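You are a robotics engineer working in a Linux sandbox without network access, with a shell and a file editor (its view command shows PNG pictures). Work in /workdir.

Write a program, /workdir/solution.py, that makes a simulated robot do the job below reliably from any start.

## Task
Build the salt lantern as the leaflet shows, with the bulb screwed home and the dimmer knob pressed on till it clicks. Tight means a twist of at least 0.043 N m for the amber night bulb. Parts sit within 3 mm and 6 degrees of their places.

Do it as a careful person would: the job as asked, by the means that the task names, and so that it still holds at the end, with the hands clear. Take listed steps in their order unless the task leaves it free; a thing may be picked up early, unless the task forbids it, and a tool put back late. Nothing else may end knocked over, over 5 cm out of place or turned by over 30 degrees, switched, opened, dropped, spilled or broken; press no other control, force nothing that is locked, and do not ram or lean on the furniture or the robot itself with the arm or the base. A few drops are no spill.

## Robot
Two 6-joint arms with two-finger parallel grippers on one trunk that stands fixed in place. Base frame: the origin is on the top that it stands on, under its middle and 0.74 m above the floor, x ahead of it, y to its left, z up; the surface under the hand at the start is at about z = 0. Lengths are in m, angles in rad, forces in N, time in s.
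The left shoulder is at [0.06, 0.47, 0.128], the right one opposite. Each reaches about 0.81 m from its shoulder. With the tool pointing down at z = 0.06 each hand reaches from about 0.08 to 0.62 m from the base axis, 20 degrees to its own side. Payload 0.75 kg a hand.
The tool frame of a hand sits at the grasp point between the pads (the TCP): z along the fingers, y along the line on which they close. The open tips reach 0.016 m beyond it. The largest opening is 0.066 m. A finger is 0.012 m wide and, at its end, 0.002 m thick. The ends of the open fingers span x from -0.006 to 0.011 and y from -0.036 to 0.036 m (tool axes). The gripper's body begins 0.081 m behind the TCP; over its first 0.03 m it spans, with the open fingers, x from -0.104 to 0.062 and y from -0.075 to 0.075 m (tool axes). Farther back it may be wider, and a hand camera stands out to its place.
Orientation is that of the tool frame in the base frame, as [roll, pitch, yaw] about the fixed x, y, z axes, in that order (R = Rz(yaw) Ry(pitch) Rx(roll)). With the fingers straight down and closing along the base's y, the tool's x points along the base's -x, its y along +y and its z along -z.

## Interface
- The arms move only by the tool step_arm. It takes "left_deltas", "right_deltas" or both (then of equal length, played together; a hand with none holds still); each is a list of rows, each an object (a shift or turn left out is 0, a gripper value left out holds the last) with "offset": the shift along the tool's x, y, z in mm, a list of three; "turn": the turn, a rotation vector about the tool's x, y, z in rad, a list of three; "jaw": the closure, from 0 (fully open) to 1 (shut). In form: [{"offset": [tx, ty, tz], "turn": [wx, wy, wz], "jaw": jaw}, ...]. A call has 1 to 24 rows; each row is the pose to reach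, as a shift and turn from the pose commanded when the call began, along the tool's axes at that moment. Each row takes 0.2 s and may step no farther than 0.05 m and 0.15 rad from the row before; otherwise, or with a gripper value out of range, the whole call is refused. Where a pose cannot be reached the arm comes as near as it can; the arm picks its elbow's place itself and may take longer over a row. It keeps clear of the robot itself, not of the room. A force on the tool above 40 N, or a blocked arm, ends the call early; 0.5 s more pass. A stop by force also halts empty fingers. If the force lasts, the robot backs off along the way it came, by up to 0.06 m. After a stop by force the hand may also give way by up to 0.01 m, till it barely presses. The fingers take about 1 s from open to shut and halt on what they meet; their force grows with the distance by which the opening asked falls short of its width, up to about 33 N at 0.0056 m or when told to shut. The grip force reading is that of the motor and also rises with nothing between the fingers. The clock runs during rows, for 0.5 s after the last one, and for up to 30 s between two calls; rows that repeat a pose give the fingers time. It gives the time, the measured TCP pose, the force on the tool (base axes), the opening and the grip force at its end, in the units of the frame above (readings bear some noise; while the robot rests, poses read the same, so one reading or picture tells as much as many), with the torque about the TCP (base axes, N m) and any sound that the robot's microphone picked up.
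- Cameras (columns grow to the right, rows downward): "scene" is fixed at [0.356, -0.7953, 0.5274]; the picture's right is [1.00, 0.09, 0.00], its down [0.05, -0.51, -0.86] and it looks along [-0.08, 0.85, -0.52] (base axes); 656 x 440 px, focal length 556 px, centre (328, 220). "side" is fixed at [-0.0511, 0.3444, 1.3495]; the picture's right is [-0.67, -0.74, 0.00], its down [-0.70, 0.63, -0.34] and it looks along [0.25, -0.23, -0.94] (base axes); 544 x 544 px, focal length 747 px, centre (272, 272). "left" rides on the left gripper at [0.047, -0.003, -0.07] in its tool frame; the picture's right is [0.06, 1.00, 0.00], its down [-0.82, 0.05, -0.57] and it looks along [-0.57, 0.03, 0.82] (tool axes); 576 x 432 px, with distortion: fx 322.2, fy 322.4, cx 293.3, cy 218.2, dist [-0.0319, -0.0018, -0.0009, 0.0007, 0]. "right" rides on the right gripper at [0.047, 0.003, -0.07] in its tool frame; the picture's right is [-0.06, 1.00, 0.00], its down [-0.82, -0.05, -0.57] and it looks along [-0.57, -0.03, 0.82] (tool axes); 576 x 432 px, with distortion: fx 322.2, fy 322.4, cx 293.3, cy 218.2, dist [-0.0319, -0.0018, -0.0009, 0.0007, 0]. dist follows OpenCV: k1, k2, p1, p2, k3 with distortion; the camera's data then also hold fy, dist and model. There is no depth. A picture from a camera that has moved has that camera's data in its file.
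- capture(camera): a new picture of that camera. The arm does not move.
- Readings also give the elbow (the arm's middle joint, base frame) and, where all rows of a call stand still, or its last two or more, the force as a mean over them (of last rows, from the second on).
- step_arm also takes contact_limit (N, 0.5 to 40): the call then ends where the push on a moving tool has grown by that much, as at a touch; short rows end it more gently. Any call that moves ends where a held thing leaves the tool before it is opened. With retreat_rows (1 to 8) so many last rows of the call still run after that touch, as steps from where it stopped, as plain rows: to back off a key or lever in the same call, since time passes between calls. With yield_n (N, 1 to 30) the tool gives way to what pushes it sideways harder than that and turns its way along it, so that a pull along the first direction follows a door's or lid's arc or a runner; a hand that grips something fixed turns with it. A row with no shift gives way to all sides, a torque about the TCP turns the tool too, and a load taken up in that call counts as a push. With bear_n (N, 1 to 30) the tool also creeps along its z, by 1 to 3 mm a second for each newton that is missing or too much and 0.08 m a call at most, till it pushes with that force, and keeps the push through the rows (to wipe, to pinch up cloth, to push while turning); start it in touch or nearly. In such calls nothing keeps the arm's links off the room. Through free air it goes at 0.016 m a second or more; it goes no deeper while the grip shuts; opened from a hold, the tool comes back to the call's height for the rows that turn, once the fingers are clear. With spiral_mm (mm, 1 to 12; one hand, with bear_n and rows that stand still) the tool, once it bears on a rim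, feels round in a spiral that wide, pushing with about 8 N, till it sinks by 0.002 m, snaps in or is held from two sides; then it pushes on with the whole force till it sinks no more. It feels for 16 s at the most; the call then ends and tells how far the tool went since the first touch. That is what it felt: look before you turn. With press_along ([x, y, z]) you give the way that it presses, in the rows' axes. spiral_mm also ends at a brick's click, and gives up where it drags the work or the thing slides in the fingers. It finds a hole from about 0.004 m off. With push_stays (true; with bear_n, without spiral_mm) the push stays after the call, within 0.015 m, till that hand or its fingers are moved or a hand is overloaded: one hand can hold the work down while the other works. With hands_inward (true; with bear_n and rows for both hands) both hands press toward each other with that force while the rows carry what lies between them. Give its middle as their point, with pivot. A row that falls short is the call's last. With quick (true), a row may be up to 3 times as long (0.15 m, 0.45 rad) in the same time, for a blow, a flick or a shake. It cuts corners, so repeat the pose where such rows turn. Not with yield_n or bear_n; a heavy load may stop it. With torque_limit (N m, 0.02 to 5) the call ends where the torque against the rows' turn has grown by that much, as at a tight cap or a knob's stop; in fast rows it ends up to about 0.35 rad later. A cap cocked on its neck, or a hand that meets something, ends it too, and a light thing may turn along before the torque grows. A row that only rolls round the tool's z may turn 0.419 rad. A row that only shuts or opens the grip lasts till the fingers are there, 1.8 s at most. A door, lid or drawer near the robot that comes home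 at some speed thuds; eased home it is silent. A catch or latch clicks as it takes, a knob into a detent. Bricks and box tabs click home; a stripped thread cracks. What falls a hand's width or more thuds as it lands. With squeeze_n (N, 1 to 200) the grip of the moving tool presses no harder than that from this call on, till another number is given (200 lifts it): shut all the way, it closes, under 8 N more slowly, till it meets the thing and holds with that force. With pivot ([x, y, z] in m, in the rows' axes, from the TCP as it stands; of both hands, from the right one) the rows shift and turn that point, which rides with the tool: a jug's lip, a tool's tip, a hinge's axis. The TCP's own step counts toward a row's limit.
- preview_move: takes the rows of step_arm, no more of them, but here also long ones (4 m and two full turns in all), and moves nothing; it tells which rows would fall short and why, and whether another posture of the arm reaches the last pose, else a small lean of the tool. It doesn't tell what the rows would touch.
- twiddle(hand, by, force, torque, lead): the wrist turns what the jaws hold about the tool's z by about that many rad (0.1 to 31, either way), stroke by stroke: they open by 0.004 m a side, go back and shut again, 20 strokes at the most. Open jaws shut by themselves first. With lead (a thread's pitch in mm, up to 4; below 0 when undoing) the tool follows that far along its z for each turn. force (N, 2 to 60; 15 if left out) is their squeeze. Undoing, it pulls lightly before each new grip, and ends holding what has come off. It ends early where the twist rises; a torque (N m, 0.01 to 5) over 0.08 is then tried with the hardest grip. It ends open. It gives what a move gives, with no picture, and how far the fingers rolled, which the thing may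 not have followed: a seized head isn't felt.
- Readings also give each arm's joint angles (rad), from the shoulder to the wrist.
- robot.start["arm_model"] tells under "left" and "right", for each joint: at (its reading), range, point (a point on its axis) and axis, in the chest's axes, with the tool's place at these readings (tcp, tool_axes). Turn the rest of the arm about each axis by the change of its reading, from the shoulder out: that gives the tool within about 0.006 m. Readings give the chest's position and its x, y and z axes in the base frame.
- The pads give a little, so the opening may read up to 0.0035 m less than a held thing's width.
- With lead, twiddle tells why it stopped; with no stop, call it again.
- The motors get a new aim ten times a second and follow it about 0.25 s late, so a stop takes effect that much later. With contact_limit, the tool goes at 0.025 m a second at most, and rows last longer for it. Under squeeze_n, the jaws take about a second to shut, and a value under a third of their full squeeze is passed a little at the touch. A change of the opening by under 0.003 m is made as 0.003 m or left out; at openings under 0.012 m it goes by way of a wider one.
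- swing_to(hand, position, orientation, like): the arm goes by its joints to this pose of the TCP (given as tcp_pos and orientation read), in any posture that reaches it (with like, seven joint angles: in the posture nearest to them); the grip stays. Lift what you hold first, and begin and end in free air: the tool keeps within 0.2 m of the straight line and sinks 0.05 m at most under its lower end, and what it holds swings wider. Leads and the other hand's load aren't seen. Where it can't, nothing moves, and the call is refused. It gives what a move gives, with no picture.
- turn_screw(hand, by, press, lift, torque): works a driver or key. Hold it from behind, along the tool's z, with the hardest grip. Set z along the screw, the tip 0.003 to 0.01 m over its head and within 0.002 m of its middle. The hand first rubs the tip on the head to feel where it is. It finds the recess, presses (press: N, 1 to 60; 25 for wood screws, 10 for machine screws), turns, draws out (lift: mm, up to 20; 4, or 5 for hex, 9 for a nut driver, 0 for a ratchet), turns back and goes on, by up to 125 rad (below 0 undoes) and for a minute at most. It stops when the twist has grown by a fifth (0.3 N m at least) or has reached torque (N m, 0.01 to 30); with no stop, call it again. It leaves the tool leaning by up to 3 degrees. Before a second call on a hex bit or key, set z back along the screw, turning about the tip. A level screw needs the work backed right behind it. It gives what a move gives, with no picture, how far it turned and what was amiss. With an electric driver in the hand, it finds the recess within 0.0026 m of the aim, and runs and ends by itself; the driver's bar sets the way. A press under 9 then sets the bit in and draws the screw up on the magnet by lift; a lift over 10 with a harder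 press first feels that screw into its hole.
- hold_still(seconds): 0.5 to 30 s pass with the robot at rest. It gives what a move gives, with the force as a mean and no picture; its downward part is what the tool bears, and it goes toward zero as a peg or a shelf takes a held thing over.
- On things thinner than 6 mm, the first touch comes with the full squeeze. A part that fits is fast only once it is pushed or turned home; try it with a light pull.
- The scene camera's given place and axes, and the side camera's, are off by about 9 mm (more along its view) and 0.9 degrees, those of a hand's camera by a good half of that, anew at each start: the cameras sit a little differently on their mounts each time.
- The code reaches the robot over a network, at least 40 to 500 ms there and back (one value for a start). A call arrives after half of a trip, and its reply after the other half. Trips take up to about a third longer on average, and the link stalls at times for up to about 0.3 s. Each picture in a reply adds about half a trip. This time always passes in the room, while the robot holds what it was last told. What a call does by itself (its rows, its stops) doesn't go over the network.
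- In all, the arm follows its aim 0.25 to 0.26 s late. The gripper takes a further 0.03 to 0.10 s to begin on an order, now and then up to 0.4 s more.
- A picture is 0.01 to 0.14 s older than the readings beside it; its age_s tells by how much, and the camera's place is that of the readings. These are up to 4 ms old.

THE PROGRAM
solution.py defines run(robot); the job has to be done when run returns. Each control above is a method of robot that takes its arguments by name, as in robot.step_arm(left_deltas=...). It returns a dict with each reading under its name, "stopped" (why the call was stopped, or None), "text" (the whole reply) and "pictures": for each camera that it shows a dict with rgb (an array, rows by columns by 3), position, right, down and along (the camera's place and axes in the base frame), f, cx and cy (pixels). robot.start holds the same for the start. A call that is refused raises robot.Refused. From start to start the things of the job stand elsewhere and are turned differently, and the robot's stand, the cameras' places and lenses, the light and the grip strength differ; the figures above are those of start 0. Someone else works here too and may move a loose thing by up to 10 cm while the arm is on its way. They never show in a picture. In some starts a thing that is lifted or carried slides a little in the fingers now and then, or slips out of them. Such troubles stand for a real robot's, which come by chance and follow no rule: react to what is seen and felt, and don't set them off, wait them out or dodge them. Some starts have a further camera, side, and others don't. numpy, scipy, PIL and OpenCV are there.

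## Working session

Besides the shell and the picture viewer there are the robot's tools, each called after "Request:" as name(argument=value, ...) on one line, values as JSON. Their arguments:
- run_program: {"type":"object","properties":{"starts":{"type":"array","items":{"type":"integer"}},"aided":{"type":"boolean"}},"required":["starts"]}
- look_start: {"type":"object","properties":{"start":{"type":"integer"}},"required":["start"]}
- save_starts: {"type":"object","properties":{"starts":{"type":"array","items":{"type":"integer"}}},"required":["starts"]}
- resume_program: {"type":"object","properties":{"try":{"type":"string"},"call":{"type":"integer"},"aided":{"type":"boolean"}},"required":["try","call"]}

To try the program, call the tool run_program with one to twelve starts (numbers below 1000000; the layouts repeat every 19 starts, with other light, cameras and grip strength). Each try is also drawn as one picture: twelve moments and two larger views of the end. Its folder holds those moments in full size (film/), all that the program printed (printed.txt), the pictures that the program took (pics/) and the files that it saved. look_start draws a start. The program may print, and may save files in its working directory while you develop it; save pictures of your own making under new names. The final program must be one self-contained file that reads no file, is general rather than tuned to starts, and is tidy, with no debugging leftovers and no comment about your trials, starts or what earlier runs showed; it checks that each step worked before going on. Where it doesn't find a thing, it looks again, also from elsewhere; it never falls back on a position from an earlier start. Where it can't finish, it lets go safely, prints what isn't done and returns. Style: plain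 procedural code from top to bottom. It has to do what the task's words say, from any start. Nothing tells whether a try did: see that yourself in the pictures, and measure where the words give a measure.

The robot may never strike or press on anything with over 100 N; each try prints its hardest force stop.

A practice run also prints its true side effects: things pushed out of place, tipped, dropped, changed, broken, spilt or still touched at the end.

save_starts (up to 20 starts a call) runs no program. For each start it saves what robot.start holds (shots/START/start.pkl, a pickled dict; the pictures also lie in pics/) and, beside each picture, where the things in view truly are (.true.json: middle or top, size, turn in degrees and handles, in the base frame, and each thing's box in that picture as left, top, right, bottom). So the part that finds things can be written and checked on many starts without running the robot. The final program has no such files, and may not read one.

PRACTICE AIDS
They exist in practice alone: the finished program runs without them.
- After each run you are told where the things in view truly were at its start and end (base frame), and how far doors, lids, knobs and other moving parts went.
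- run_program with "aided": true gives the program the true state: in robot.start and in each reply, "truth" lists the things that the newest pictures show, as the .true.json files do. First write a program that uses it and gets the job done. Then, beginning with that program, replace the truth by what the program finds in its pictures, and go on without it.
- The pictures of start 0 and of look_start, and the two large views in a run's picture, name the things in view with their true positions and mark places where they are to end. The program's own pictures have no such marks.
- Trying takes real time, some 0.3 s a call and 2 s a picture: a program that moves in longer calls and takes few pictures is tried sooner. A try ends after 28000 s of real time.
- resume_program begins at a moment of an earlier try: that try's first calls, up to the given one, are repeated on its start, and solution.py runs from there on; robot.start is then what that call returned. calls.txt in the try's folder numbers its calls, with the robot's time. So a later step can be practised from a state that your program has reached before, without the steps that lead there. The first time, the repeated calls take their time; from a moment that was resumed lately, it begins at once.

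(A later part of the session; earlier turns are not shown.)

```bash
cd /workdir; ls; ls v | tail -20; cmp solution.py v/clean_w14a.py && echo same; wc -l src/*.py
```

```text
dev
pics
runs
shots
solution.py
src
start0
tools
v
clean_w14a.py
cover.pkl
d1.txt
d2.txt
ed1.py
ed2.py
ed3.py
end039.txt
m.png
mounts.txt
o1.txt
o2.txt
o3.txt
o4.txt
src_w10a
src_w11a
src_w12a
src_w13_before
src_w13a
starts.txt
same
    94 src/a_math.py
   376 src/b_edges.py
   117 src/c_parts.py
   162 src/d_arm.py
   288 src/e_move.py
   410 src/f_see.py
   215 src/g_find.py
   152 src/g_hunt.py
   299 src/h_grip.py
   343 src/i_handle.py
   191 src/i_raise.py
   271 src/j_steps.py
  2918 total
```

```bash
cd /workdir; cat src/f_see.py
```

```text
# ---------------------------------------------------------------- the hands' cameras

def finger_shape(side):
    """The edges of a finger that its own camera sees; y counts from the pad's face."""
    tip, near, far, inner, outer = MM * np.array([(7.42, 2.21, 16), (7.42, 0, 16), (-2.32, 0, 16), (-26.12, 6.61, -50),
                                                  (14.79, 17.69, -20)]) * (1, side, 1)
    face = unit((1, 0, -1))
    return shape([edge(tip, outer, face, face, 0.1 * MM), edge(near, far, face, face, 0.1 * MM)[6:36:3],
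                  edge(far, inner, face, face, 0.1 * MM)])


def fit_mount(shots, given):
    """Finds the camera's place on the hand from the outlines of the fingers in (view, gap) shots. Gives the share of
    these outlines that was found, and the place."""
    scene, views = {'mount': frame(given, doubt_of(4, 8, 0.4, 0.4))}, {}
    steps = np.arange(-15, 16, 1.5) * MM
    offsets, scores = np.column_stack(grid_of(steps, steps, 2 * steps)), 0
    for k, (view, gap) in enumerate(shots):
        scene[f'eye {k}'] = frame(np.eye(4), parent='mount')
        view = views[f'eye {k}'] = {**view, 'blind': np.zeros_like(view['blind'])}
        for side in (-1, 1):
            form, at = finger_shape(side), shift(y=side * gap / 2)
            scene[f'finger {k} {side}'] = {**frame(at, form=form), 'only in': f'eye {k}'}
            rows = form['edges'][::3]
            pixels, beside = (project(view, apply(inv(given) @ at, rows[:, :3] + along * rows[:, 3:6]) - offsets[:, None])
                              for along in (0, 0.1 * MM))
            scores += edge_score(view, pixels, (beside - pixels)[..., ::-1] * (1, -1), 9)
    tries = []
    for i in best_few(scores, offsets, 0.004, 12):
        scene['mount']['at'] = given @ pose(offsets[i])
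        fit(scene, views, (14, 6, 3))
        tries.append((np.mean([f['support'] for f in scene.values() if f['form'] is not None]), scene['mount']['at']))
        if tries[-1][0] > 0.9:
            break
    return max(tries, key=lambda pair: pair[0])


def mask_fingers(view, mount, gap):
    outline = MM * np.array([(-30.4, 7.8, -62), (-2.3, 0, 16), (7.4, 0, 16), (7.4, 2.2, 16), (14.8, 17.7, -20),
                             (17, 19, -21), (17, 75, -21)]) + (0, gap / 2, 0)
    mask = np.zeros_like(view['blind'])
    for side in (-1, 1):
        pixels = project(view, apply(inv(mount), outline * (1, side, 1)))
        beyond = view['centre'][0] + 900 * side
        pixels = np.vstack([pixels, (beyond, pixels[-1, 1]), (beyond, 900), (pixels[0, 0], 900)])
        cv2.fillPoly(mask, [np.rint(pixels).astype(np.int32)], 1)
    view['blind'] = cv2.dilate(mask, np.ones((9, 9), np.uint8))
    return view


def take_view(job, hand):
    arm, reply = job[hand], listen(job, job['robot'].capture(camera=hand))
    arm['view'] = mask_fingers(make_view(reply['pictures'][hand]), arm['mount'], arm['gap'])
    return arm['view']


# ---------------------------------------------------------------- looking

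def copy_of(scene):
    return {name: dict(f) for name, f in scene.items()}


def evidence(f, name=None):
    """How much speaks for a fitted frame: its edge points that found a step, less some of those that did not. More is
    asked of the dome, whose outline fits fairly well in any attitude."""
    return f['count'] * (f['support'] - (0.6 if name == 'dome' else 0.35))


def locate_hand(job, hand, view):
    """Finds the hand's camera among the known things and corrects the fix by it."""
    age_fix(job, hand)
    place_arms(job)
    eye, doubt = hand + ' eye', tool_doubt(job, hand)
    base = copy_of(job['scene'])
    for name, f in base.items():
        if chain(base, name)[-1] in HANDS or not f.get('landmark'):
            f.update(use=0, doubt=np.zeros(6))
    base[hand]['doubt'] = np.maximum(2 * doubt, doubt_of(3, 3, 1, 1))
    span = int(2.5 * view['focal'][0] * (doubt[3:5].max() + doubt[:2].max() / 0.25))
    best = None
    for wide in (False, True):
        guesses = [np.eye(4)]
        if wide or span > 8:
            guesses = camera_guesses(base, eye, view, int(np.clip(span, 18, 48)), np.clip(3 * doubt[5], 1.5 * DEG, 7 * DEG),
                                     0.007 * wide)
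        for guess in guesses:
            scene = copy_of(base)
            scene[hand]['at'] = world_of(base, eye) @ guess @ inv(base[eye]['at'])
            fit(scene, {eye: view}, (12, 6, 3) if wide or span > 8 else (7, 3))
            if best is None or evidence(scene[eye]) > evidence(best[eye]):
                best = scene
            if best[eye]['support'] > 0.8:
                break
        if best[eye]['support'] > 0.72 or best[eye]['count'] < 40:
            break
    if best[eye]['support'] < 0.58 or best[eye]['count'] < 40:
        return False
    sighting = inv(best['board']['at']) @ best[hand]['at'], best[hand]['spread']
    if correct_fix(job, hand, *sighting):
        return True
    if best[eye]['support'] < 0.75 or best[eye]['count'] < 200:
        return False
    job['spread'][FIX_OF[hand], FIX_OF[hand]] += np.diag(0.3 * ARM_DOUBT) ** 2
    return correct_fix(job, hand, *sighting)


def is_held(f):
    return f['parent'] in HANDS and f['form'] is not None


def slip_doubt(kind):
    """How far a held part may shift along and about the tool's axes. The dome can roll every way between the pads."""
    sizes = {'tile': (1.5, 0.1, 1.5, 0.2, 2, 0.2), 'dome': (1.5, 0.4, 1.5, 4, 5, 4)}.get(kind, (1.5, 0.4, 1.5, 0.8, 2, 0.8))
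    return np.array(sizes) * (MM, MM, MM, DEG, DEG, DEG)


def slid(kind, gripped, at):
    """The nearest to this pose in the hand that a held part can reach by sliding and swinging along the pads."""
    is_free = slip_doubt(kind) > (MM, MM, MM, DEG, DEG, DEG)
    return pose(PAD) @ nudge(is_free * six_of(pose(-PAD) @ at @ inv(gripped) @ pose(PAD))) @ pose(-PAD) @ gripped


def unsunk(kind, at):
    """This pose of a part, raised if it would else reach into the table."""
    solids, slope = SHAPES[kind]['solids'], np.abs(at[2, :3])
    down = np.where(solids[:, 6] > 0, solids[:, 3] * np.hypot(*slope[:2]) + solids[:, 5] * slope[2], solids[:, 3:6] @ slope)
    return shift(z=max(0, (down - apply(at, solids[:, :3])[:, 2]).max())) @ at


def refit(job, views, reaches=(6, 3)):
    """Fits all things to these pictures. A thing that is in sight but not where it was is marked 'missing'.
    A held thing may have slid along the pads; its 'carried' pose also takes up the error of the hand's own."""
    place_arms(job)
    scene = copy_of(job['scene'])
    for hand in HANDS:
        scene[hand]['doubt'] = tool_doubt(job, hand)
    for name, f in job['scene'].items():
        if is_held(f):
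            pads, on_pads = f['parent'] + ' pads', pose(-PAD) @ f['gripped']
            guess = slid(kind_of(name), f['gripped'], f['at']) @ inv(on_pads)
            scene[pads] = {**frame(guess, slip_doubt(kind_of(name)), parent=f['parent']), 'at': f['at'] @ inv(on_pads)}
            scene[name].update(parent=pads, at=on_pads, doubt=np.zeros(6))
    fit(scene, views, reaches)
    for name, f in job['scene'].items():
        if f['use'] and f['form'] is not None:
            new = scene[name]
            f.update(count=new['count'], support=new['support'], spread=new['spread'])
            if new['count'] < 12:
                continue
            f['missing'] = new['support'] < 0.45
            if (f['doubt'].any() or is_held(f)) and not f['missing']:
                at = inv(world_of(scene, f['parent'])) @ world_of(scene, name)
                at = unsunk(kind_of(name), at) if name in PARTS and f['parent'] == 'board' else at
                f.update(at=at, guess=at, carried=inv(world_of(job['scene'], f['parent'])) @ world_of(scene, name),
                         doubt=np.minimum(f['doubt'], np.maximum(2 * np.sqrt(np.diag(new['spread'])), f['least'])))


def try_poses(job, views, name, poses, doubt, reaches=(10, 5, 3)):
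    """Fits one thing from each of these poses (in the world's axes). Gives the fitted frames, best first."""
    base = copy_of(job['scene'])
    for other, f in base.items():
        f.update(use=f['use'] * (name in chain(base, other)), doubt=np.zeros(6))
    parent = base[name]['parent'] if name in base else 'board'
    tries = []
    for at in poses:
        scene = {**copy_of(base), name: frame(inv(world_of(base, parent)) @ at, doubt, SHAPES[kind_of(name)], parent)}
        fit(scene, views, reaches)
        tries.append(scene[name])
    return sorted(tries, key=lambda f: -evidence(f, name))


def edge_scores(job, views, name, poses):
    """For many poses near the first, how well a thing's edges lie on the edges of the pictures."""
    form, scores = SHAPES[kind_of(name)], np.zeros(len(poses))
    for eye, view in views.items():
        back = inv(world_of(job['scene'], eye))
        place = apply(inv(back @ poses[0]), np.zeros(3))
        points, tangents = outline_of(form, place)
        clear = ~hidden_by(form['solids'], points, place, -0.3 * MM)
        points, tangents = (rows[clear][::clear.sum() // 120 + 1] for rows in (points, tangents))
        pixels = project(view, apply(back @ poses, points))
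        way = project(view, apply(back @ poses, points + 0.1 * MM * tangents)) - pixels
        scores += edge_score(view, pixels, way[..., ::-1] * (1, -1), 5)
    return scores


def likely_poses(job, views, name, poses, count):
    solid = SHAPES[kind_of(name)]['solids'][0]
    marks = apply(poses, [solid[:3] + solid[3:6], solid[:3] - solid[3:6]])
    return poses[best_few(edge_scores(job, views, name, poses), marks.reshape(-1, 6), 0.003, count)]


def follow_slip(job, views, name):
    """Finds a held thing anew if it has slid or swung between the pads."""
    f, kind = job['scene'][name], kind_of(name)
    place_arms(job)
    at, doubt, reaches = f['at'], doubt_of(2, 2, 1.5, 1.5), (6, 3)
    best = try_poses(job, views, name, [world_of(job['scene'], name)], doubt, reaches)[0]
    if kind == 'dome':
        doubt, reaches = doubt_of(2, 2, 5, 0), (10, 6, 3)
    widest = 44 if kind == 'tile' else 100
    for enough, swings in ((0.8, (-24, 25, 1.2)), (0.55, (-widest, widest + 1, 2))):
        if best['support'] > enough or best['count'] < 12:
            break
        x, z, swing = grid_of(*[np.r_[0, np.arange(*span)] for span in ((-9, 10, 1.5), (-8, 22, 1.5), swings)])
        slips = pose(np.c_[x, 0 * x, z] * MM + PAD, spun(swing * DEG, 1)) @ pose(-PAD)
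        poses = job['scene'][f['parent']]['at'] @ slips @ at
        found = try_poses(job, views, name, [poses[0], *likely_poses(job, views, name, poses, 6)], doubt, reaches)[0]
        if evidence(found) > evidence(best) + 5 and found['support'] > 0.55:
            best, f['at'] = found, slid(kind, f['gripped'], found['at'])


def dome_poses(job, views):
    """The likeliest poses of the dome near its present place, in whatever attitude."""
    k, middle = np.arange(150), shift(z=0.016)
    attitudes = middle @ pose(axes=spun(2.4 * k, 2) @ spun(np.arccos(1 - k / 74.5), 1)) @ inv(middle)
    shifts = pose(MM * np.column_stack(grid_of(*[(0, -2, 2, -4, 4, -6.5, 6.5, -9, 9)] * 3)))
    poses = shifts @ (world_of(job['scene'], 'dome') @ attitudes)[:, None]
    scores = np.array([edge_scores(job, views, 'dome', some) for some in poses])
    best = np.argsort(-scores.max(1))[:12]
    return poses[best, scores.argmax(1)[best]]


def check_turn(job, views, name):
    """The bulb looks much the same from both ends, a tile after a quarter turn and the dome from every side. If the
    pictures speak for another turn, it is adopted."""
    f, at, kind = job['scene'][name], world_of(job['scene'], name), kind_of(name)
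    doubt, reaches = doubt_of(2, 3, 2, 0), (10, 6, 3)
    if kind == 'dome':
        same = other = try_poses(job, views, name, [at], doubt, reaches)[0]
        if same['support'] < 0.85 and same['count'] > 40:
            other = try_poses(job, views, name, dome_poses(job, views), doubt_of(3, 3, 8, 0), (6, 4, 3))[0]
    else:
        other_turn, offsets = {'bulb': (END_FOR_END, ((0, 0), (0, -3), (0, 3))),
                               'tile': (TILE_SIDEWAYS, ((0, 0), *5 * np.array(CORNERS)))}[kind]
        same, other = (try_poses(job, views, name, [each @ shift(0, y * MM, z * MM) for y, z in offsets], doubt, reaches)[0]
                       for each in (at, at @ other_turn))
    if other['support'] > max(0.75, same['support'] + 0.08) and evidence(other, name) > evidence(same, name) + 6:
        f.update({key: other['at'] for key in ('at', 'guess', 'gripped', 'carried')}, missing=False)
        raise Setback(f'the {kind} is turned otherwise than it seemed')


def look(job, *hands):
    views = {hand + ' eye': take_view(job, hand) for hand in hands}
    for hand in hands:
        job[hand]['located'] = locate_hand(job, hand, views[hand + ' eye'])
    trusted = {hand + ' eye': views[hand + ' eye'] for hand in hands if job[hand]['located'] or hand == hands[0]}
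    if held_part(job):
        follow_slip(job, trusted, held_part(job))
    refit(job, trusted)
    return views


def put(job, name, at, doubt, parent='board', least=None, landmark=False):
    """Enters a thing in the scene. Its doubt never sinks under the least, since it may shift between pictures."""
    job['scene'][name] = {**frame(at, doubt, SHAPES[kind_of(name)], parent), 'landmark': landmark, 'missing': False,
                          'least': np.zeros(6) + (doubt if least is None else least), 'count': 0, 'support': 0.0,
                          'carried': at, 'gripped': at}


def share_seen(job, hand, camera, spots):
    """The share of the spots that this hand's camera would see from that pose."""
    view, scene = job[hand]['view'], job['scene']
    seen = apply(inv(camera), spots)
    keep = in_sight(view, project(view, seen), 15) & (seen[:, 2] > 0.03)
    for name, f in scene.items():
        if f['form'] is not None and not f.get('missing') and kind_of(chain(scene, name)[-1]) != hand:
            back = inv(world_of(scene, name))
            keep[keep] = ~hidden_by(f['form']['solids'], apply(back, spots[keep]), apply(back, camera[:3, 3]), -MM)
    return keep.mean()


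def arm_solids(job, hand, q):
    """The solids that an arm would fill at these readings."""
    moved = {**job, 'scene': copy_of(job['scene']), hand: {**job[hand], 'q': q}}
    place_arms(moved)
    return obstacles(moved, None, [name for name in moved['scene'] if kind_of(name) != hand], 0.0)


def go_to_look(job, hand, spots, distances, heights, bearings=None, avoid=(), other_way=()):
    """Takes the hand to where its camera sees most of the spots. Distances, heights (angles above the level) and
    bearings (of the line of sight) are listed best first; avoid lists camera places that were tried before, and
    other_way the readings that the other arm is about to go through."""
    spots = np.atleast_2d(spots)
    arm = job[hand]
    around = np.arange(-9, 9) * 20 * DEG
    far, high, bearing, roll = grid_of(distances, heights, around if bearings is None else bearings, around)
    cost = 0.25 * (np.argmax(far[:, None] == np.array(distances), 1) + np.argmax(high[:, None] == np.array(heights), 1))
    axes = spun(bearing, 2) @ spun(np.pi / 2 + high, 1) @ spun(roll, 2)
    cameras = pose(spots.mean(0) - far[:, None] * axes[:, :, 2], axes @ spun(-0.27, 0))
    q = joints_to(job, hand, cameras @ inv(arm['mount']))
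    cost = cost + strain_of(q) + 0.12 * np.abs(q - arm['q']).sum(1)
    for place in avoid:
        cost += 3 * (np.linalg.norm(cameras[:, :3, 3] - place, axis=1) < 0.5 * far)
    solids = np.vstack([obstacles(job, hand), *[arm_solids(job, OTHER[hand], stop) for stop in other_way]])
    balls, good = np.vstack([hand_balls(arm['gap']), load_balls(job, hand)]), []
    for i in np.argsort(cost)[:1500]:
        if not np.isfinite(cost[i]) or (len(good) > 2 and cost[i] > sorted(good)[1][0]):
            break
        if clearances(job, hand, q[i], solids, balls)[0] > 0.02:
            good.append((cost[i] + 5 * (1 - share_seen(job, hand, cameras[i], spots)), i))
    return any(travel(job, hand, q[i]) for _, i in sorted(good)[:3])


# ---------------------------------------------------------------- finding the board and the plinth

def top_marks(form, highest=1.0, most=150):
    rows = form['edges']
    rows = rows[(rows[:, 8] > 0.9) & (rows[:, 2] <= highest)]
    return rows[::len(rows) // most + 1]


def stock_board(job, at):
    job['fix'][48:] = at[0, 3], at[1, 3], yaw_of(at)
    job['scene']['sides']['at'] = shift(y=at[1, 3])
    put(job, 'board', at, 0.0, None, landmark=True)
    for k, place in enumerate(POSTS_AT):
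        put(job, f'post {k}', shift(*place, MAT_TOP), doubt_of(1, 0, 0.15, 1.5), least=doubt_of(0.3, 0, 0.1, 0.5),
            landmark=True)
    for k, place in enumerate(TILES_AT):
        put(job, f'tile {k}', shift(*place, MAT_TOP), doubt_of(1, 0, 0.15, 0.7), least=doubt_of(0.3, 0, 0.1, 0.3),
            landmark=True)
    put(job, 'roof', shift(*ROOF_AT), doubt_of(1.5, 0, 0, 1), least=doubt_of(0.5, 0, 0, 0.3), landmark=True)


def find_board(job, hand, view):
    eye, tries = hand + ' eye', []
    camera = world_of(job['scene'], eye)
    for at in search(view, camera, top_marks(SHAPES['board'], most=400), 0.0, np.arange(-12, 13, 2) * DEG,
                     (0.2, 0.48, -0.22, 0.28), 6, 5):
        trial = {**job, 'scene': copy_of(job['scene']), 'fix': job['fix'].copy()}
        del trial['scene']['unknown']
        stock_board(trial, at)
        scene = trial['scene']
        scene[hand]['doubt'] = doubt_of(15, 15, 4, 4)
        uses = {name: f['use'] for name, f in scene.items()}
        for reaches, low_only in (((14, 8), True), ((12, 6, 3), False)):
            for name, f in scene.items():
                f['use'] = uses[name] * (name == 'board' or not low_only)
            fit(scene, {eye: view}, reaches)
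        tries.append(scene)
        if scene[eye]['support'] > 0.75 and scene[eye]['count'] > 300:
            break
    scene = max(tries, key=lambda s: evidence(s[eye]))
    if scene[eye]['support'] < 0.6 or scene[eye]['count'] < 200:
        return False
    del job['scene']['unknown']
    stock_board(job, scene['board']['at'])
    correct_fix(job, hand, inv(scene['board']['at']) @ scene[hand]['at'], scene[hand]['spread'])
    place_arms(job)
    return True


def find_plinth(job, hand, view):
    poses = search(view, world_of(job['scene'], hand + ' eye'), top_marks(SHAPES['plinth'], 0.01), MAT_TOP + PLINTH_HIGH,
                   np.arange(0, 360, 3) * DEG, (0.12, 0.52, -0.25, 0.32), 6)
    views, doubt = {hand + ' eye': view}, doubt_of(6, 0, 0, 4)
    at = job['scene']['board']['at'] @ try_poses(job, views, 'plinth', poses, doubt)[0]['at']
    best, second = try_poses(job, views, 'plinth', [at @ turn(z=k * np.pi / 2) for k in range(4)], doubt, (4, 3))[:2]
    if best['support'] < 0.65 or best['count'] < 110 or evidence(best) < evidence(second) + 15:
        return False
    put(job, 'plinth', best['at'], doubt_of(1.2, 0, 0, 0.6), landmark=True)
    return True


def new_job(robot):
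    job = {'robot': robot, 'dice': np.random.default_rng(0), 'fix': np.zeros(51), 'last seen': {}, 'built': {},
           'watched from': {}, 'looked from': [], 'failed grips': [], 'put off': [], 'meant for': 0,
           'clicked': False, 'tight': False, 'jammed': False,
           'spread': np.diag(np.r_[ARM_DOUBT, ARM_DOUBT, 0.1, 0.1, 0.2] ** 2),
           'scene': {'room': frame(np.eye(4), form=room_shape(), use=0),
                     'sides': frame(shift(y=-0.05), form=sides_shape(), use=0),
                     'unknown': frame(np.eye(4), use=0, form=shape(solids=[block(0.3, 0, 0.6, 1.0, 0, 0.14),
                                                                           block(0.72, 0, 0.4, 0.9, 0, 0.27)]))}}
    for hand in HANDS:
        view = make_view(robot.start['pictures'][hand])
        mount = inv(read_tool(robot.start, hand)) @ view['given']
        job[hand] = {'located': False, 'given mount': mount, 'mount': mount, 'view': view}
    take_in(job, robot.start)
    for hand in HANDS:
        job[hand]['seen at'] = job[hand]['q']
        lose_aim(job, hand)
    return job


def park(job, hand):
    side = np.sign(SHOULDER[hand][1])
    goal = joints_of(hand, pose((0.32, 0.45 * side, 0.27), spun(170 * DEG, 1)))
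    return np.abs(goal - job[hand]['q']).max() < 0.1 or travel(job, hand, goal)


def on_board(job, *points):
    return apply(job['scene']['board']['at'], np.array(points, float))


def calibrate_camera(job, hand):
    """Finds the camera's place on the hand; if the fingers do not stand out well, once more over other ground."""
    arm, tries = job[hand], []
    for _ in range(2):
        shots = []
        for gap in (0.024, WIDEST):
            set_jaw(job, hand, gap)
            shots.append((take_view(job, hand), arm['gap']))
        tries.append(fit_mount(shots, arm['given mount']))
        support, arm['mount'] = max(tries, key=lambda pair: pair[0])
        mask_fingers(arm['view'], arm['mount'], arm['gap'])
        place_arms(job)
        if support > 0.75:
            break
        park(job, hand)
```

```bash
cd /workdir; cat src/i_handle.py
```

```text
# ---------------------------------------------------------------- taking

SQUEEZE = {'bulb': 15}


def is_aloft(f):
    """Whether a part is being handed over."""
    return f['least'][2] > 2 * MM


def find_close(job, views, name):
    """Finds a part that is a few millimetres from where it was thought to be."""
    f, kind = job['scene'][name], kind_of(name)
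    at = world_of(job['scene'], name)
    aloft = is_aloft(f)
    steps = np.r_[0, np.arange(-10.5, 11, 1.5) if aloft else np.arange(-21, 22, 1.5)] * MM
    yaws = np.r_[0, np.arange(-40, 41, 5)] if kind == 'bulb' else np.r_[0, np.arange(-9, 10, 1.5)] * (kind not in LOOSE)
    x, y, z, yaw = grid_of(steps, steps, steps if aloft else [0.0], [0.0] if aloft or not yaws.any() else yaws * DEG)
    middle = apply(at, SHAPES[kind]['solids'][0, :3])
    poses = likely_poses(job, views, name, pose(middle) @ flat(x, y, z, yaw) @ pose(-middle) @ at, 5)
    doubt = np.maximum(f['doubt'], (f['least'] > 0) * doubt_of(2, 1, 1, 1))
    best = try_poses(job, views, name, [at, *poses], doubt, (6, 3))[0]
    if best['support'] > 0.6 and best['count'] > 25:
        f.update(at=best['at'], guess=best['at'], missing=False, support=best['support'])


def eye_up(job, name, *hands):
    """Looks at a thing, and makes sure that it is where it was or close by."""
    views = look(job, *hands)
    f = job['scene'][name]
    if f['support'] < 0.72 and f['count'] > (60 if name == 'plinth' else 11):
        find_close(job, views, name)
        demand(not f['missing'], f'the {kind_of(name)} is not where it was')
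    return views


def draw_back(job, hand, gap, distance, upward=0.0):
    """Opens the fingers and draws the hand back along them."""
    set_jaw(job, hand, min(WIDEST, gap))
    tool = true_tool(job, hand)
    slide(job, hand, pose(distance * unit(upward * UP - tool[:3, 2])) @ tool, 0.006)


def pick_up(job, name, hand, hold):
    """Takes a part with this grip (in its own axes)."""
    scene, kind = job['scene'], kind_of(name)
    back = depth_of(kind, hold) + 0.012
    job['failed grips'].append(world_of(scene, name) @ hold)
    set_jaw(job, hand, OPENING[kind])
    far, near = (joints_to(job, hand, world_of(scene, name) @ hold @ shift(z=-back - more)) for more in (0.018, 0.004))
    demand(travel(job, hand, far if np.isfinite(strain_of(far)) else near), f'there is no way to the {kind}')
    views = eye_up(job, name, hand)
    if kind in ('bulb', 'dome') and not is_aloft(scene[name]):
        check_turn(job, views, name)
    for _ in range(2):
        slide(job, hand, world_of(scene, name) @ hold @ shift(z=-back), 0.004)
        eye_up(job, name, hand)
        target = world_of(scene, name) @ hold
        aside = np.linalg.norm(apply(inv(target), true_tool(job, hand)[:3, 3])[:2])
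        if aside < 0.004:
            break
    demand(aside < 0.01, f'the hand does not get in line with the {kind}')
    scene[name]['missing'] = scene[name]['count'] > 30 and scene[name]['support'] < 0.68
    demand(not scene[name]['missing'], f'what lies there does not look like the {kind}')
    arrived = glide(job, hand, joints_to(job, hand, np.array([target @ shift(z=-d) for d in (back - 0.008, back / 2, 0)])),
                    0.004, free=False)
    off = apply(inv(true_tool(job, hand)) @ target, PAD) - PAD
    if arrived and np.linalg.norm(off) < 0.007:
        set_jaw(job, hand, 0.0, squeeze_n=SQUEEZE.get(kind, 200))
        send(job, hand, [job[hand]['aim']] * 3)
        if abs(job[hand]['gap'] + 0.0015 - WIDTH[kind]) < 0.004:
            put(job, name, pose(off * (1, 0, 1)) @ inv(hold), 0.0, hand)
            scene[name]['width'], job['failed grips'] = job[hand]['gap'], []
            return
    draw_back(job, hand, OPENING[kind], back)
    raise Setback(f'the fingers did not get hold of the {kind}')


def lift(job, hand, rise, stride=0.006):
    return slide(job, hand, shift(z=rise) @ true_tool(job, hand), stride)


def held_at(job, name):
    f = job['scene'][name]
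    return true_tool(job, f['parent']) @ f['carried']


def hand_over(job, name, seats, rise):
    """Passes a held part to the other hand, for a grip that suits one of the seats."""
    scene, kind = job['scene'], kind_of(name)
    held = scene[name]
    giver, taker = held['parent'], OTHER[held['parent']]
    _, _, tool, hold = plan_passing(job, name, [(0.0, giver, inv(held['at']))], seats, rise)
    demand(tool is not None and park(job, taker) and travel(job, giver, joints_to(job, giver, tool)),
           f'the {kind} cannot be handed over')
    views = look(job, giver)
    if kind == 'bulb':
        check_turn(job, views, name)
    put(job, name, inv(scene['board']['at']) @ held_at(job, name), doubt_of(2.5, 2.5, 1.5, 0 if kind in LOOSE else 1.5))
    try:
        pick_up(job, name, taker, hold)
    except Setback:
        scene[name] = held
        raise
    draw_back(job, giver, OPENING[kind], depth_of(kind, inv(held['at'])) + 0.035)
    look(job, taker)
    park(job, giver)


# ---------------------------------------------------------------- placing
# For each kind: the depths under the rim that its foot is brought to on its way in, and the depth that proves it in.

ENTRY = {'knob': ((-2, 1, 4), 1.8), 'reflector': ((-2, 3, 8), 4), 'bulb': ((-2, 2, 6), 2.5), 'post': ((-1, 6, 10), 6.5),
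         'tile': ((-2, 3, 8), 4), 'roof': ((-2, 3, 8), 4), 'dome': ((-2, 3, 7), 4)}
ASIDES = MM * np.array([(0, 0), (0, 0), (1, 0), (-1, 0), (0, 1), (0, -1)])


def joints_for(job, name, poses):
    """The readings at which the held part has these poses, in the plinth's axes."""
    f = job['scene'][name]
    return joints_to(job, f['parent'], world_of(job['scene'], 'plinth') @ np.array(poses) @ inv(f['carried']))


def carry(job, name, poses, stride=0.0015, **options):
    return glide(job, job['scene'][name]['parent'], joints_for(job, name, poses), stride, **options)


def off_seat(job, name, seat):
    """Where the held part is, in its seat's axes."""
    return six_of(inv(world_of(job['scene'], 'plinth') @ seat) @ held_at(job, name))


def rim_of(kind):
    """Points, in a part's axes, around where it first meets what takes it."""
    half = MM * np.array({'tile': (8, 46), 'roof': (74, 74), 'reflector': (27, 27), 'dome': (27, 27)}.get(kind, (15, 15)))
    return np.array([(a * half[0], b * half[1], z) for a, b in CORNERS for z in (0.0, 0.008)])


def way_in(kind, toward, depths):
    """A part's poses, in its seat's axes, with its lowest point at these depths (mm) under the rim that takes it.
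    It leans toward the shoulder and rights itself as it sinks, which keeps every joint moving one way. A post goes in
    corner first and is drawn into that corner of its hole."""
    depths, entry = np.array(depths, float), seats_of(kind)[1]
    if kind == 'post':
        corner = np.sign(toward) * (1, 1, 0)
        lean = np.interp(depths, (-24, -1, 6, 11, 14), (20, 14, 9.5, 3, 0)) * DEG
        inside = np.interp(depths, (-1, 6, 10, 14), (4, -3, -2, 0.6)) * MM
        return np.array([pose((0.0136 - u) * corner + (entry - d * MM) * UP, rot(a * unit(np.cross(UP, corner))))
                         @ pose(-0.013 * corner) for d, a, u in zip(depths, lean, inside)])
    axis = spun(30 * DEG, 2) @ unit(np.cross(UP, toward))
    return np.array([pose((entry - d * MM) * UP, rot((ENTRY[kind][0][-1] - d) * 0.2 * DEG * axis)) for d in depths])


def depth_in(job, name, seat):
    """How far the held part is under the rim: a post with its lowest corner, a tile and the roof with their highest."""
    kind = kind_of(name)
    half = {'post': (0.013, 0.013), 'tile': (0, 0.043), 'roof': (POST_REACH, POST_REACH)}.get(kind, (0, 0))
    heights = apply(nudge(off_seat(job, name, seat)), np.c_[np.array(CORNERS) * half, np.zeros(4)])[:, 2]
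    return seats_of(kind)[1] - (heights.min() if kind == 'post' else heights.max())


def choose_lean(job, name, seat):
    """The way, in the seat's axes, that the part is best leant on its way in."""
    hand, kind = job['scene'][name]['parent'], kind_of(name)
    toward = unit(apply(inv(world_of(job['scene'], 'plinth') @ seat), SHOULDER[hand]) * (1, 1, 0))
    solids, balls = fixed_obstacles(job, hand, name), hand_balls(job[hand]['gap'])
    options = []
    for angle in (0, 45, -45, 90, -90, 135, -135, 180):
        q = joints_for(job, name, seat @ way_in(kind, spun(angle * DEG, 2) @ toward, (-20, -8, 3, ENTRY[kind][0][-1])))
        room = clearances(job, hand, q, solids, balls).min()
        options.append((min(strain_of(q).max(), 50) + abs(angle) / 60 + 4 * max(0, 1 - room / 0.009) ** 2, angle))
    return spun(min(options)[1] * DEG, 2) @ toward


def watch(job, name, seat, toward):
    """Brings the free hand's camera to see the seat's rim from across the working hand's line of sight, and from
    outside that hand's way in and out."""
    scene, kind = job['scene'], kind_of(name)
    hand, entry = scene[name]['parent'], seats_of(kind)[1]
    spots = apply(world_of(scene, 'plinth') @ seat @ shift(z=entry + MM), rim_of(kind))
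    way = joints_for(job, name, [*seat @ way_in(kind, toward, (-1, 8)), seat @ shift(z=entry / 3), seat])
    home = true_tool(job, hand, way[-1])
    way = [*way, joints_to(job, hand, pose(0.06 * unit(UP - home[:3, 2])) @ home)]
    sight = spots.mean(0) - world_of(scene, hand + ' eye')[:3, 3]
    angles = np.array((30, 45, 60, 120, 135, 150) if kind == 'tile' else (30, 50, 70, 90, 110, 130, 150))
    avoid = job['watched from'].setdefault(name, [])
    go_to_look(job, OTHER[hand], spots, (0.20, 0.24, 0.29, 0.34), np.array([30, 38, 22, 48]) * DEG,
               np.arctan2(sight[1], sight[0]) + np.r_[angles, -angles] * DEG, avoid, way)
    avoid.append(world_of(scene, OTHER[hand] + ' eye')[:3, 3])


def on_posts(job, kind, seat):
    """A tile's or the roof's seat, moved to where the tops of its posts really are."""
    if kind not in ('tile', 'roof'):
        return seat
    posts = [(seats_of('post', k)[0][0], job['scene'][job['built']['post', k]]['at']) for k in range(4)]
    tops = np.array([[apply(at, POST_HIGH * UP)[:2] @ (1, 1j) for at in pair] for pair in posts])
    meant, real = tops[np.abs(tops[:, 0] - seat[:2, 3] @ (1, 1j)) < 0.08].T
    yaw = np.angle(((real - real.mean()) * (meant - meant.mean()).conj()).sum())
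    return flat(real.mean().real, real.mean().imag, 0.0, yaw) @ shift(-meant.mean().real, -meant.mean().imag) @ seat


def enter(job, name, seat, toward, aside):
    """Tries once to bring the held part's foot into its seat; tells whether it went in."""
    f, kind = job['scene'][name], kind_of(name)
    hand, (depths, enough) = f['parent'], ENTRY[kind]
    for _ in range(3):
        hover = on_posts(job, kind, seat) @ shift(*aside) @ way_in(kind, toward, (-20, -8))
        carry(job, name, hover[:1], 0.006)
        carry(job, name, hover[1:])
        views = eye_up(job, 'plinth', hand, OTHER[hand])
        if kind == 'dome':
            check_turn(job, views, name)
        demand(not f['missing'], f'the {kind} is not seen in the hand')
        goal = on_posts(job, kind, seat) @ shift(*aside)
        off = off_seat(job, name, goal @ way_in(kind, toward, [-8])[0])
        is_over = np.linalg.norm(off[:2]) < (0.004 if kind == 'post' else 0.002)
        if is_over and abs(off[2]) < 0.005 and np.linalg.norm(off[3:]) < 2.5 * DEG:
            break
    demand(np.linalg.norm(off[:3]) < 0.008, f'the {kind} cannot be brought over its place')
    carry(job, name, goal @ way_in(kind, toward, depths), free=False, rest=2)
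    look(job, hand, OTHER[hand])
    return not f['missing'] and depth_in(job, name, seat) > enough * MM


def lower(job, name, seat):
    """Lowers the entered part, upright, on to its seat; tells whether it got there."""
    start = off_seat(job, name, seat)[2]
    if start > 0.016:
        heights = np.linspace(start, 0.008, int(start / 0.02) + 2)[1:]
        if not carry(job, name, [seat @ shift(z=z) for z in heights], 0.003, free=False, contact_limit=16):
            return False
    return carry(job, name, [seat @ shift(z=-0.001)], 0.002, free=False, rest=2)


def draw_out(job, name, seat):
    """Lifts the held part clear of the rim; from deep down it first goes up the seat's own line, so as not to bind."""
    hand, entry = job['scene'][name]['parent'], seats_of(kind_of(name))[1]
    height = off_seat(job, name, seat)[2]
    if height < entry - 0.02:
        carry(job, name, [seat @ shift(z=z) for z in np.linspace(height, entry - 0.01, 5)], 0.003, free=False)
    lift(job, hand, max(0, entry - off_seat(job, name, seat)[2]) + 0.012, 0.003)
    if job[hand]['lost']:
        lift(job, hand, 0.02)
        renew_aim(job, hand)


def missed_parts(job):
    """The built-in posts, tiles and roof that the last picture of their place did not show."""
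    return [name for name in job['built'].values() if kind_of(name) in BOXES and job['scene'][name]['missing']]


def insert(job, name, seat):
    """Brings the held part into its seat, and keeps hold of it."""
    scene, kind = job['scene'], kind_of(name)
    hand, entry = scene[name]['parent'], seats_of(kind)[1]
    toward = choose_lean(job, name, seat)
    park(job, OTHER[hand])
    demand(travel(job, hand, joints_for(job, name, seat @ way_in(kind, toward, [-22]))[0]),
           f'there is no way to carry the {kind}')
    watch(job, name, seat, toward)
    for aside in ASIDES:
        if enter(job, name, seat, toward, aside):
            if kind == 'bulb':
                carry(job, name, [seat @ shift(z=entry - 0.008)], free=False)
                return
            if lower(job, name, on_posts(job, kind, seat)) or (kind == 'knob' and job['clicked']):
                look(job, hand, OTHER[hand])
                if off_seat(job, name, seat)[2] < (0.015 if kind == 'tile' else 0.005):
                    return
        draw_out(job, name, on_posts(job, kind, seat))
        views = look(job, hand, OTHER[hand])
        demand(not missed_parts(job), 'a part that was built in is not seen in its place')
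        if kind == 'tile':
            check_turn(job, views, name)
        demand(plan_seat(job, name, world_of(scene, 'plinth') @ seat[None], entry + 0.012)[1] is not None,
               f'the {kind} has swung in the fingers')
    raise Setback(f'the {kind} does not go in')


def let_go(job, name, at, parent='plinth'):
    """Leaves the held part at this pose."""
    f, kind = job['scene'][name], kind_of(name)
    put(job, name, at, doubt_of(1, 2, 1, 0 if kind in LOOSE else 1), parent, doubt_of(0.4, 0.4, 0.3, 0.3))
    draw_back(job, f['parent'], WIDTH[kind] + 0.014, depth_of(kind, inv(f['at'])) + 0.015, 1.0)


def unbuild(job, name):
    """Takes a part for loose again, where it is."""
    scene = job['scene']
    job['built'] = {seat: other for seat, other in job['built'].items() if other != name}
    job['clicked'] &= name != 'knob'
    missing = scene[name]['missing']
    put(job, name, inv(scene['board']['at']) @ world_of(scene, name), doubt_of(2, 2, 2, 0 if name in LOOSE else 2),
        least=doubt_of(2, 1, 2, 0 if name in LOOSE else 2))
    scene[name]['missing'] = missing


def free_places(job, hand, reach):
    """Level places on the mat and the table with this much room round them."""
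    solids = obstacles(job, hand)
    solids = solids[solids[:, 2] + solids[:, 14] > 0.01]
    points = np.column_stack(grid_of(np.arange(-0.26, 0.12, 0.025), np.arange(-0.38, 0.39, 0.025), [0.0]))
    places = []
    for point in on_board(job, *points):
        level, inside = level_at(job, point)
        if reach < abs(inside) < 0.5 and depth_to(solids, point[None] + 0.015 * UP)[0] > reach + 0.05:
            places.append(point + level * UP)
    return np.reshape(places, (-1, 3))


def plan_rest(job, name, attitudes):
    """The pose in which the held part is best put down on a free place, in one of these attitudes; or None."""
    f, kind = job['scene'][name], kind_of(name)
    hand = f['parent']
    places = free_places(job, hand, {'post': 0.03, 'tile': 0.05, 'roof': 0.09}.get(kind, 0.025))
    rests = np.array([spin @ rest @ roll for rest in attitudes for spin in ROUND[::2]
                      for roll in (spins_of(kind)[::3] if abs(rest[2, 2]) < 0.5 else ROUND[:1])])
    poses = (pose(places)[:, None] @ rests).reshape(-1, 4, 4)
    tools = shift(z=0.003) @ poses @ inv(f['at'])
    costs = (reach_cost(job, hand, tools, 0.03) + 6 * np.abs(poses[:, 2, 2] - attitudes[0][2, 2])
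             + 20 * np.linalg.norm(poses[:, :2, 3] - (0.27, 0.25 * np.sign(SHOULDER[hand][1])), axis=1)
             + 3 * (1 + tools[:, 2, 2]))
    costs[np.argsort(costs)[600:]] = np.inf
    _, i = cheapest_clear(job, hand, tools, costs, 0.03, fixed_obstacles(job, hand, name), hand_balls(OPENING[kind]))
    return None if i is None else poses[i]


def set_aside(job, name):
    """Puts the held part down: if possible the right way up, at worst as it hangs in the fingers."""
    scene, kind = job['scene'], kind_of(name)
    hand, at = scene[name]['parent'], scene[name]['at']
    rest = plan_rest(job, name, RESTS[kind])
    if rest is None:
        rest = plan_rest(job, name, [unsunk(kind, pose(-UP, DOWN) @ at)])
    demand(rest is not None and park(job, OTHER[hand])
           and travel(job, hand, joints_to(job, hand, shift(z=0.033) @ rest @ inv(at))),
           f'there is no place to put the {kind} down')
    look(job, hand)
    down = inv(world_of(scene, 'plinth')) @ np.array([shift(z=z) @ rest for z in (0.008, -0.001)])
    carry(job, name, down, 0.003, free=False, rest=2)
    let_go(job, name, inv(scene['board']['at']) @ rest, 'board')
    unbuild(job, name)
```

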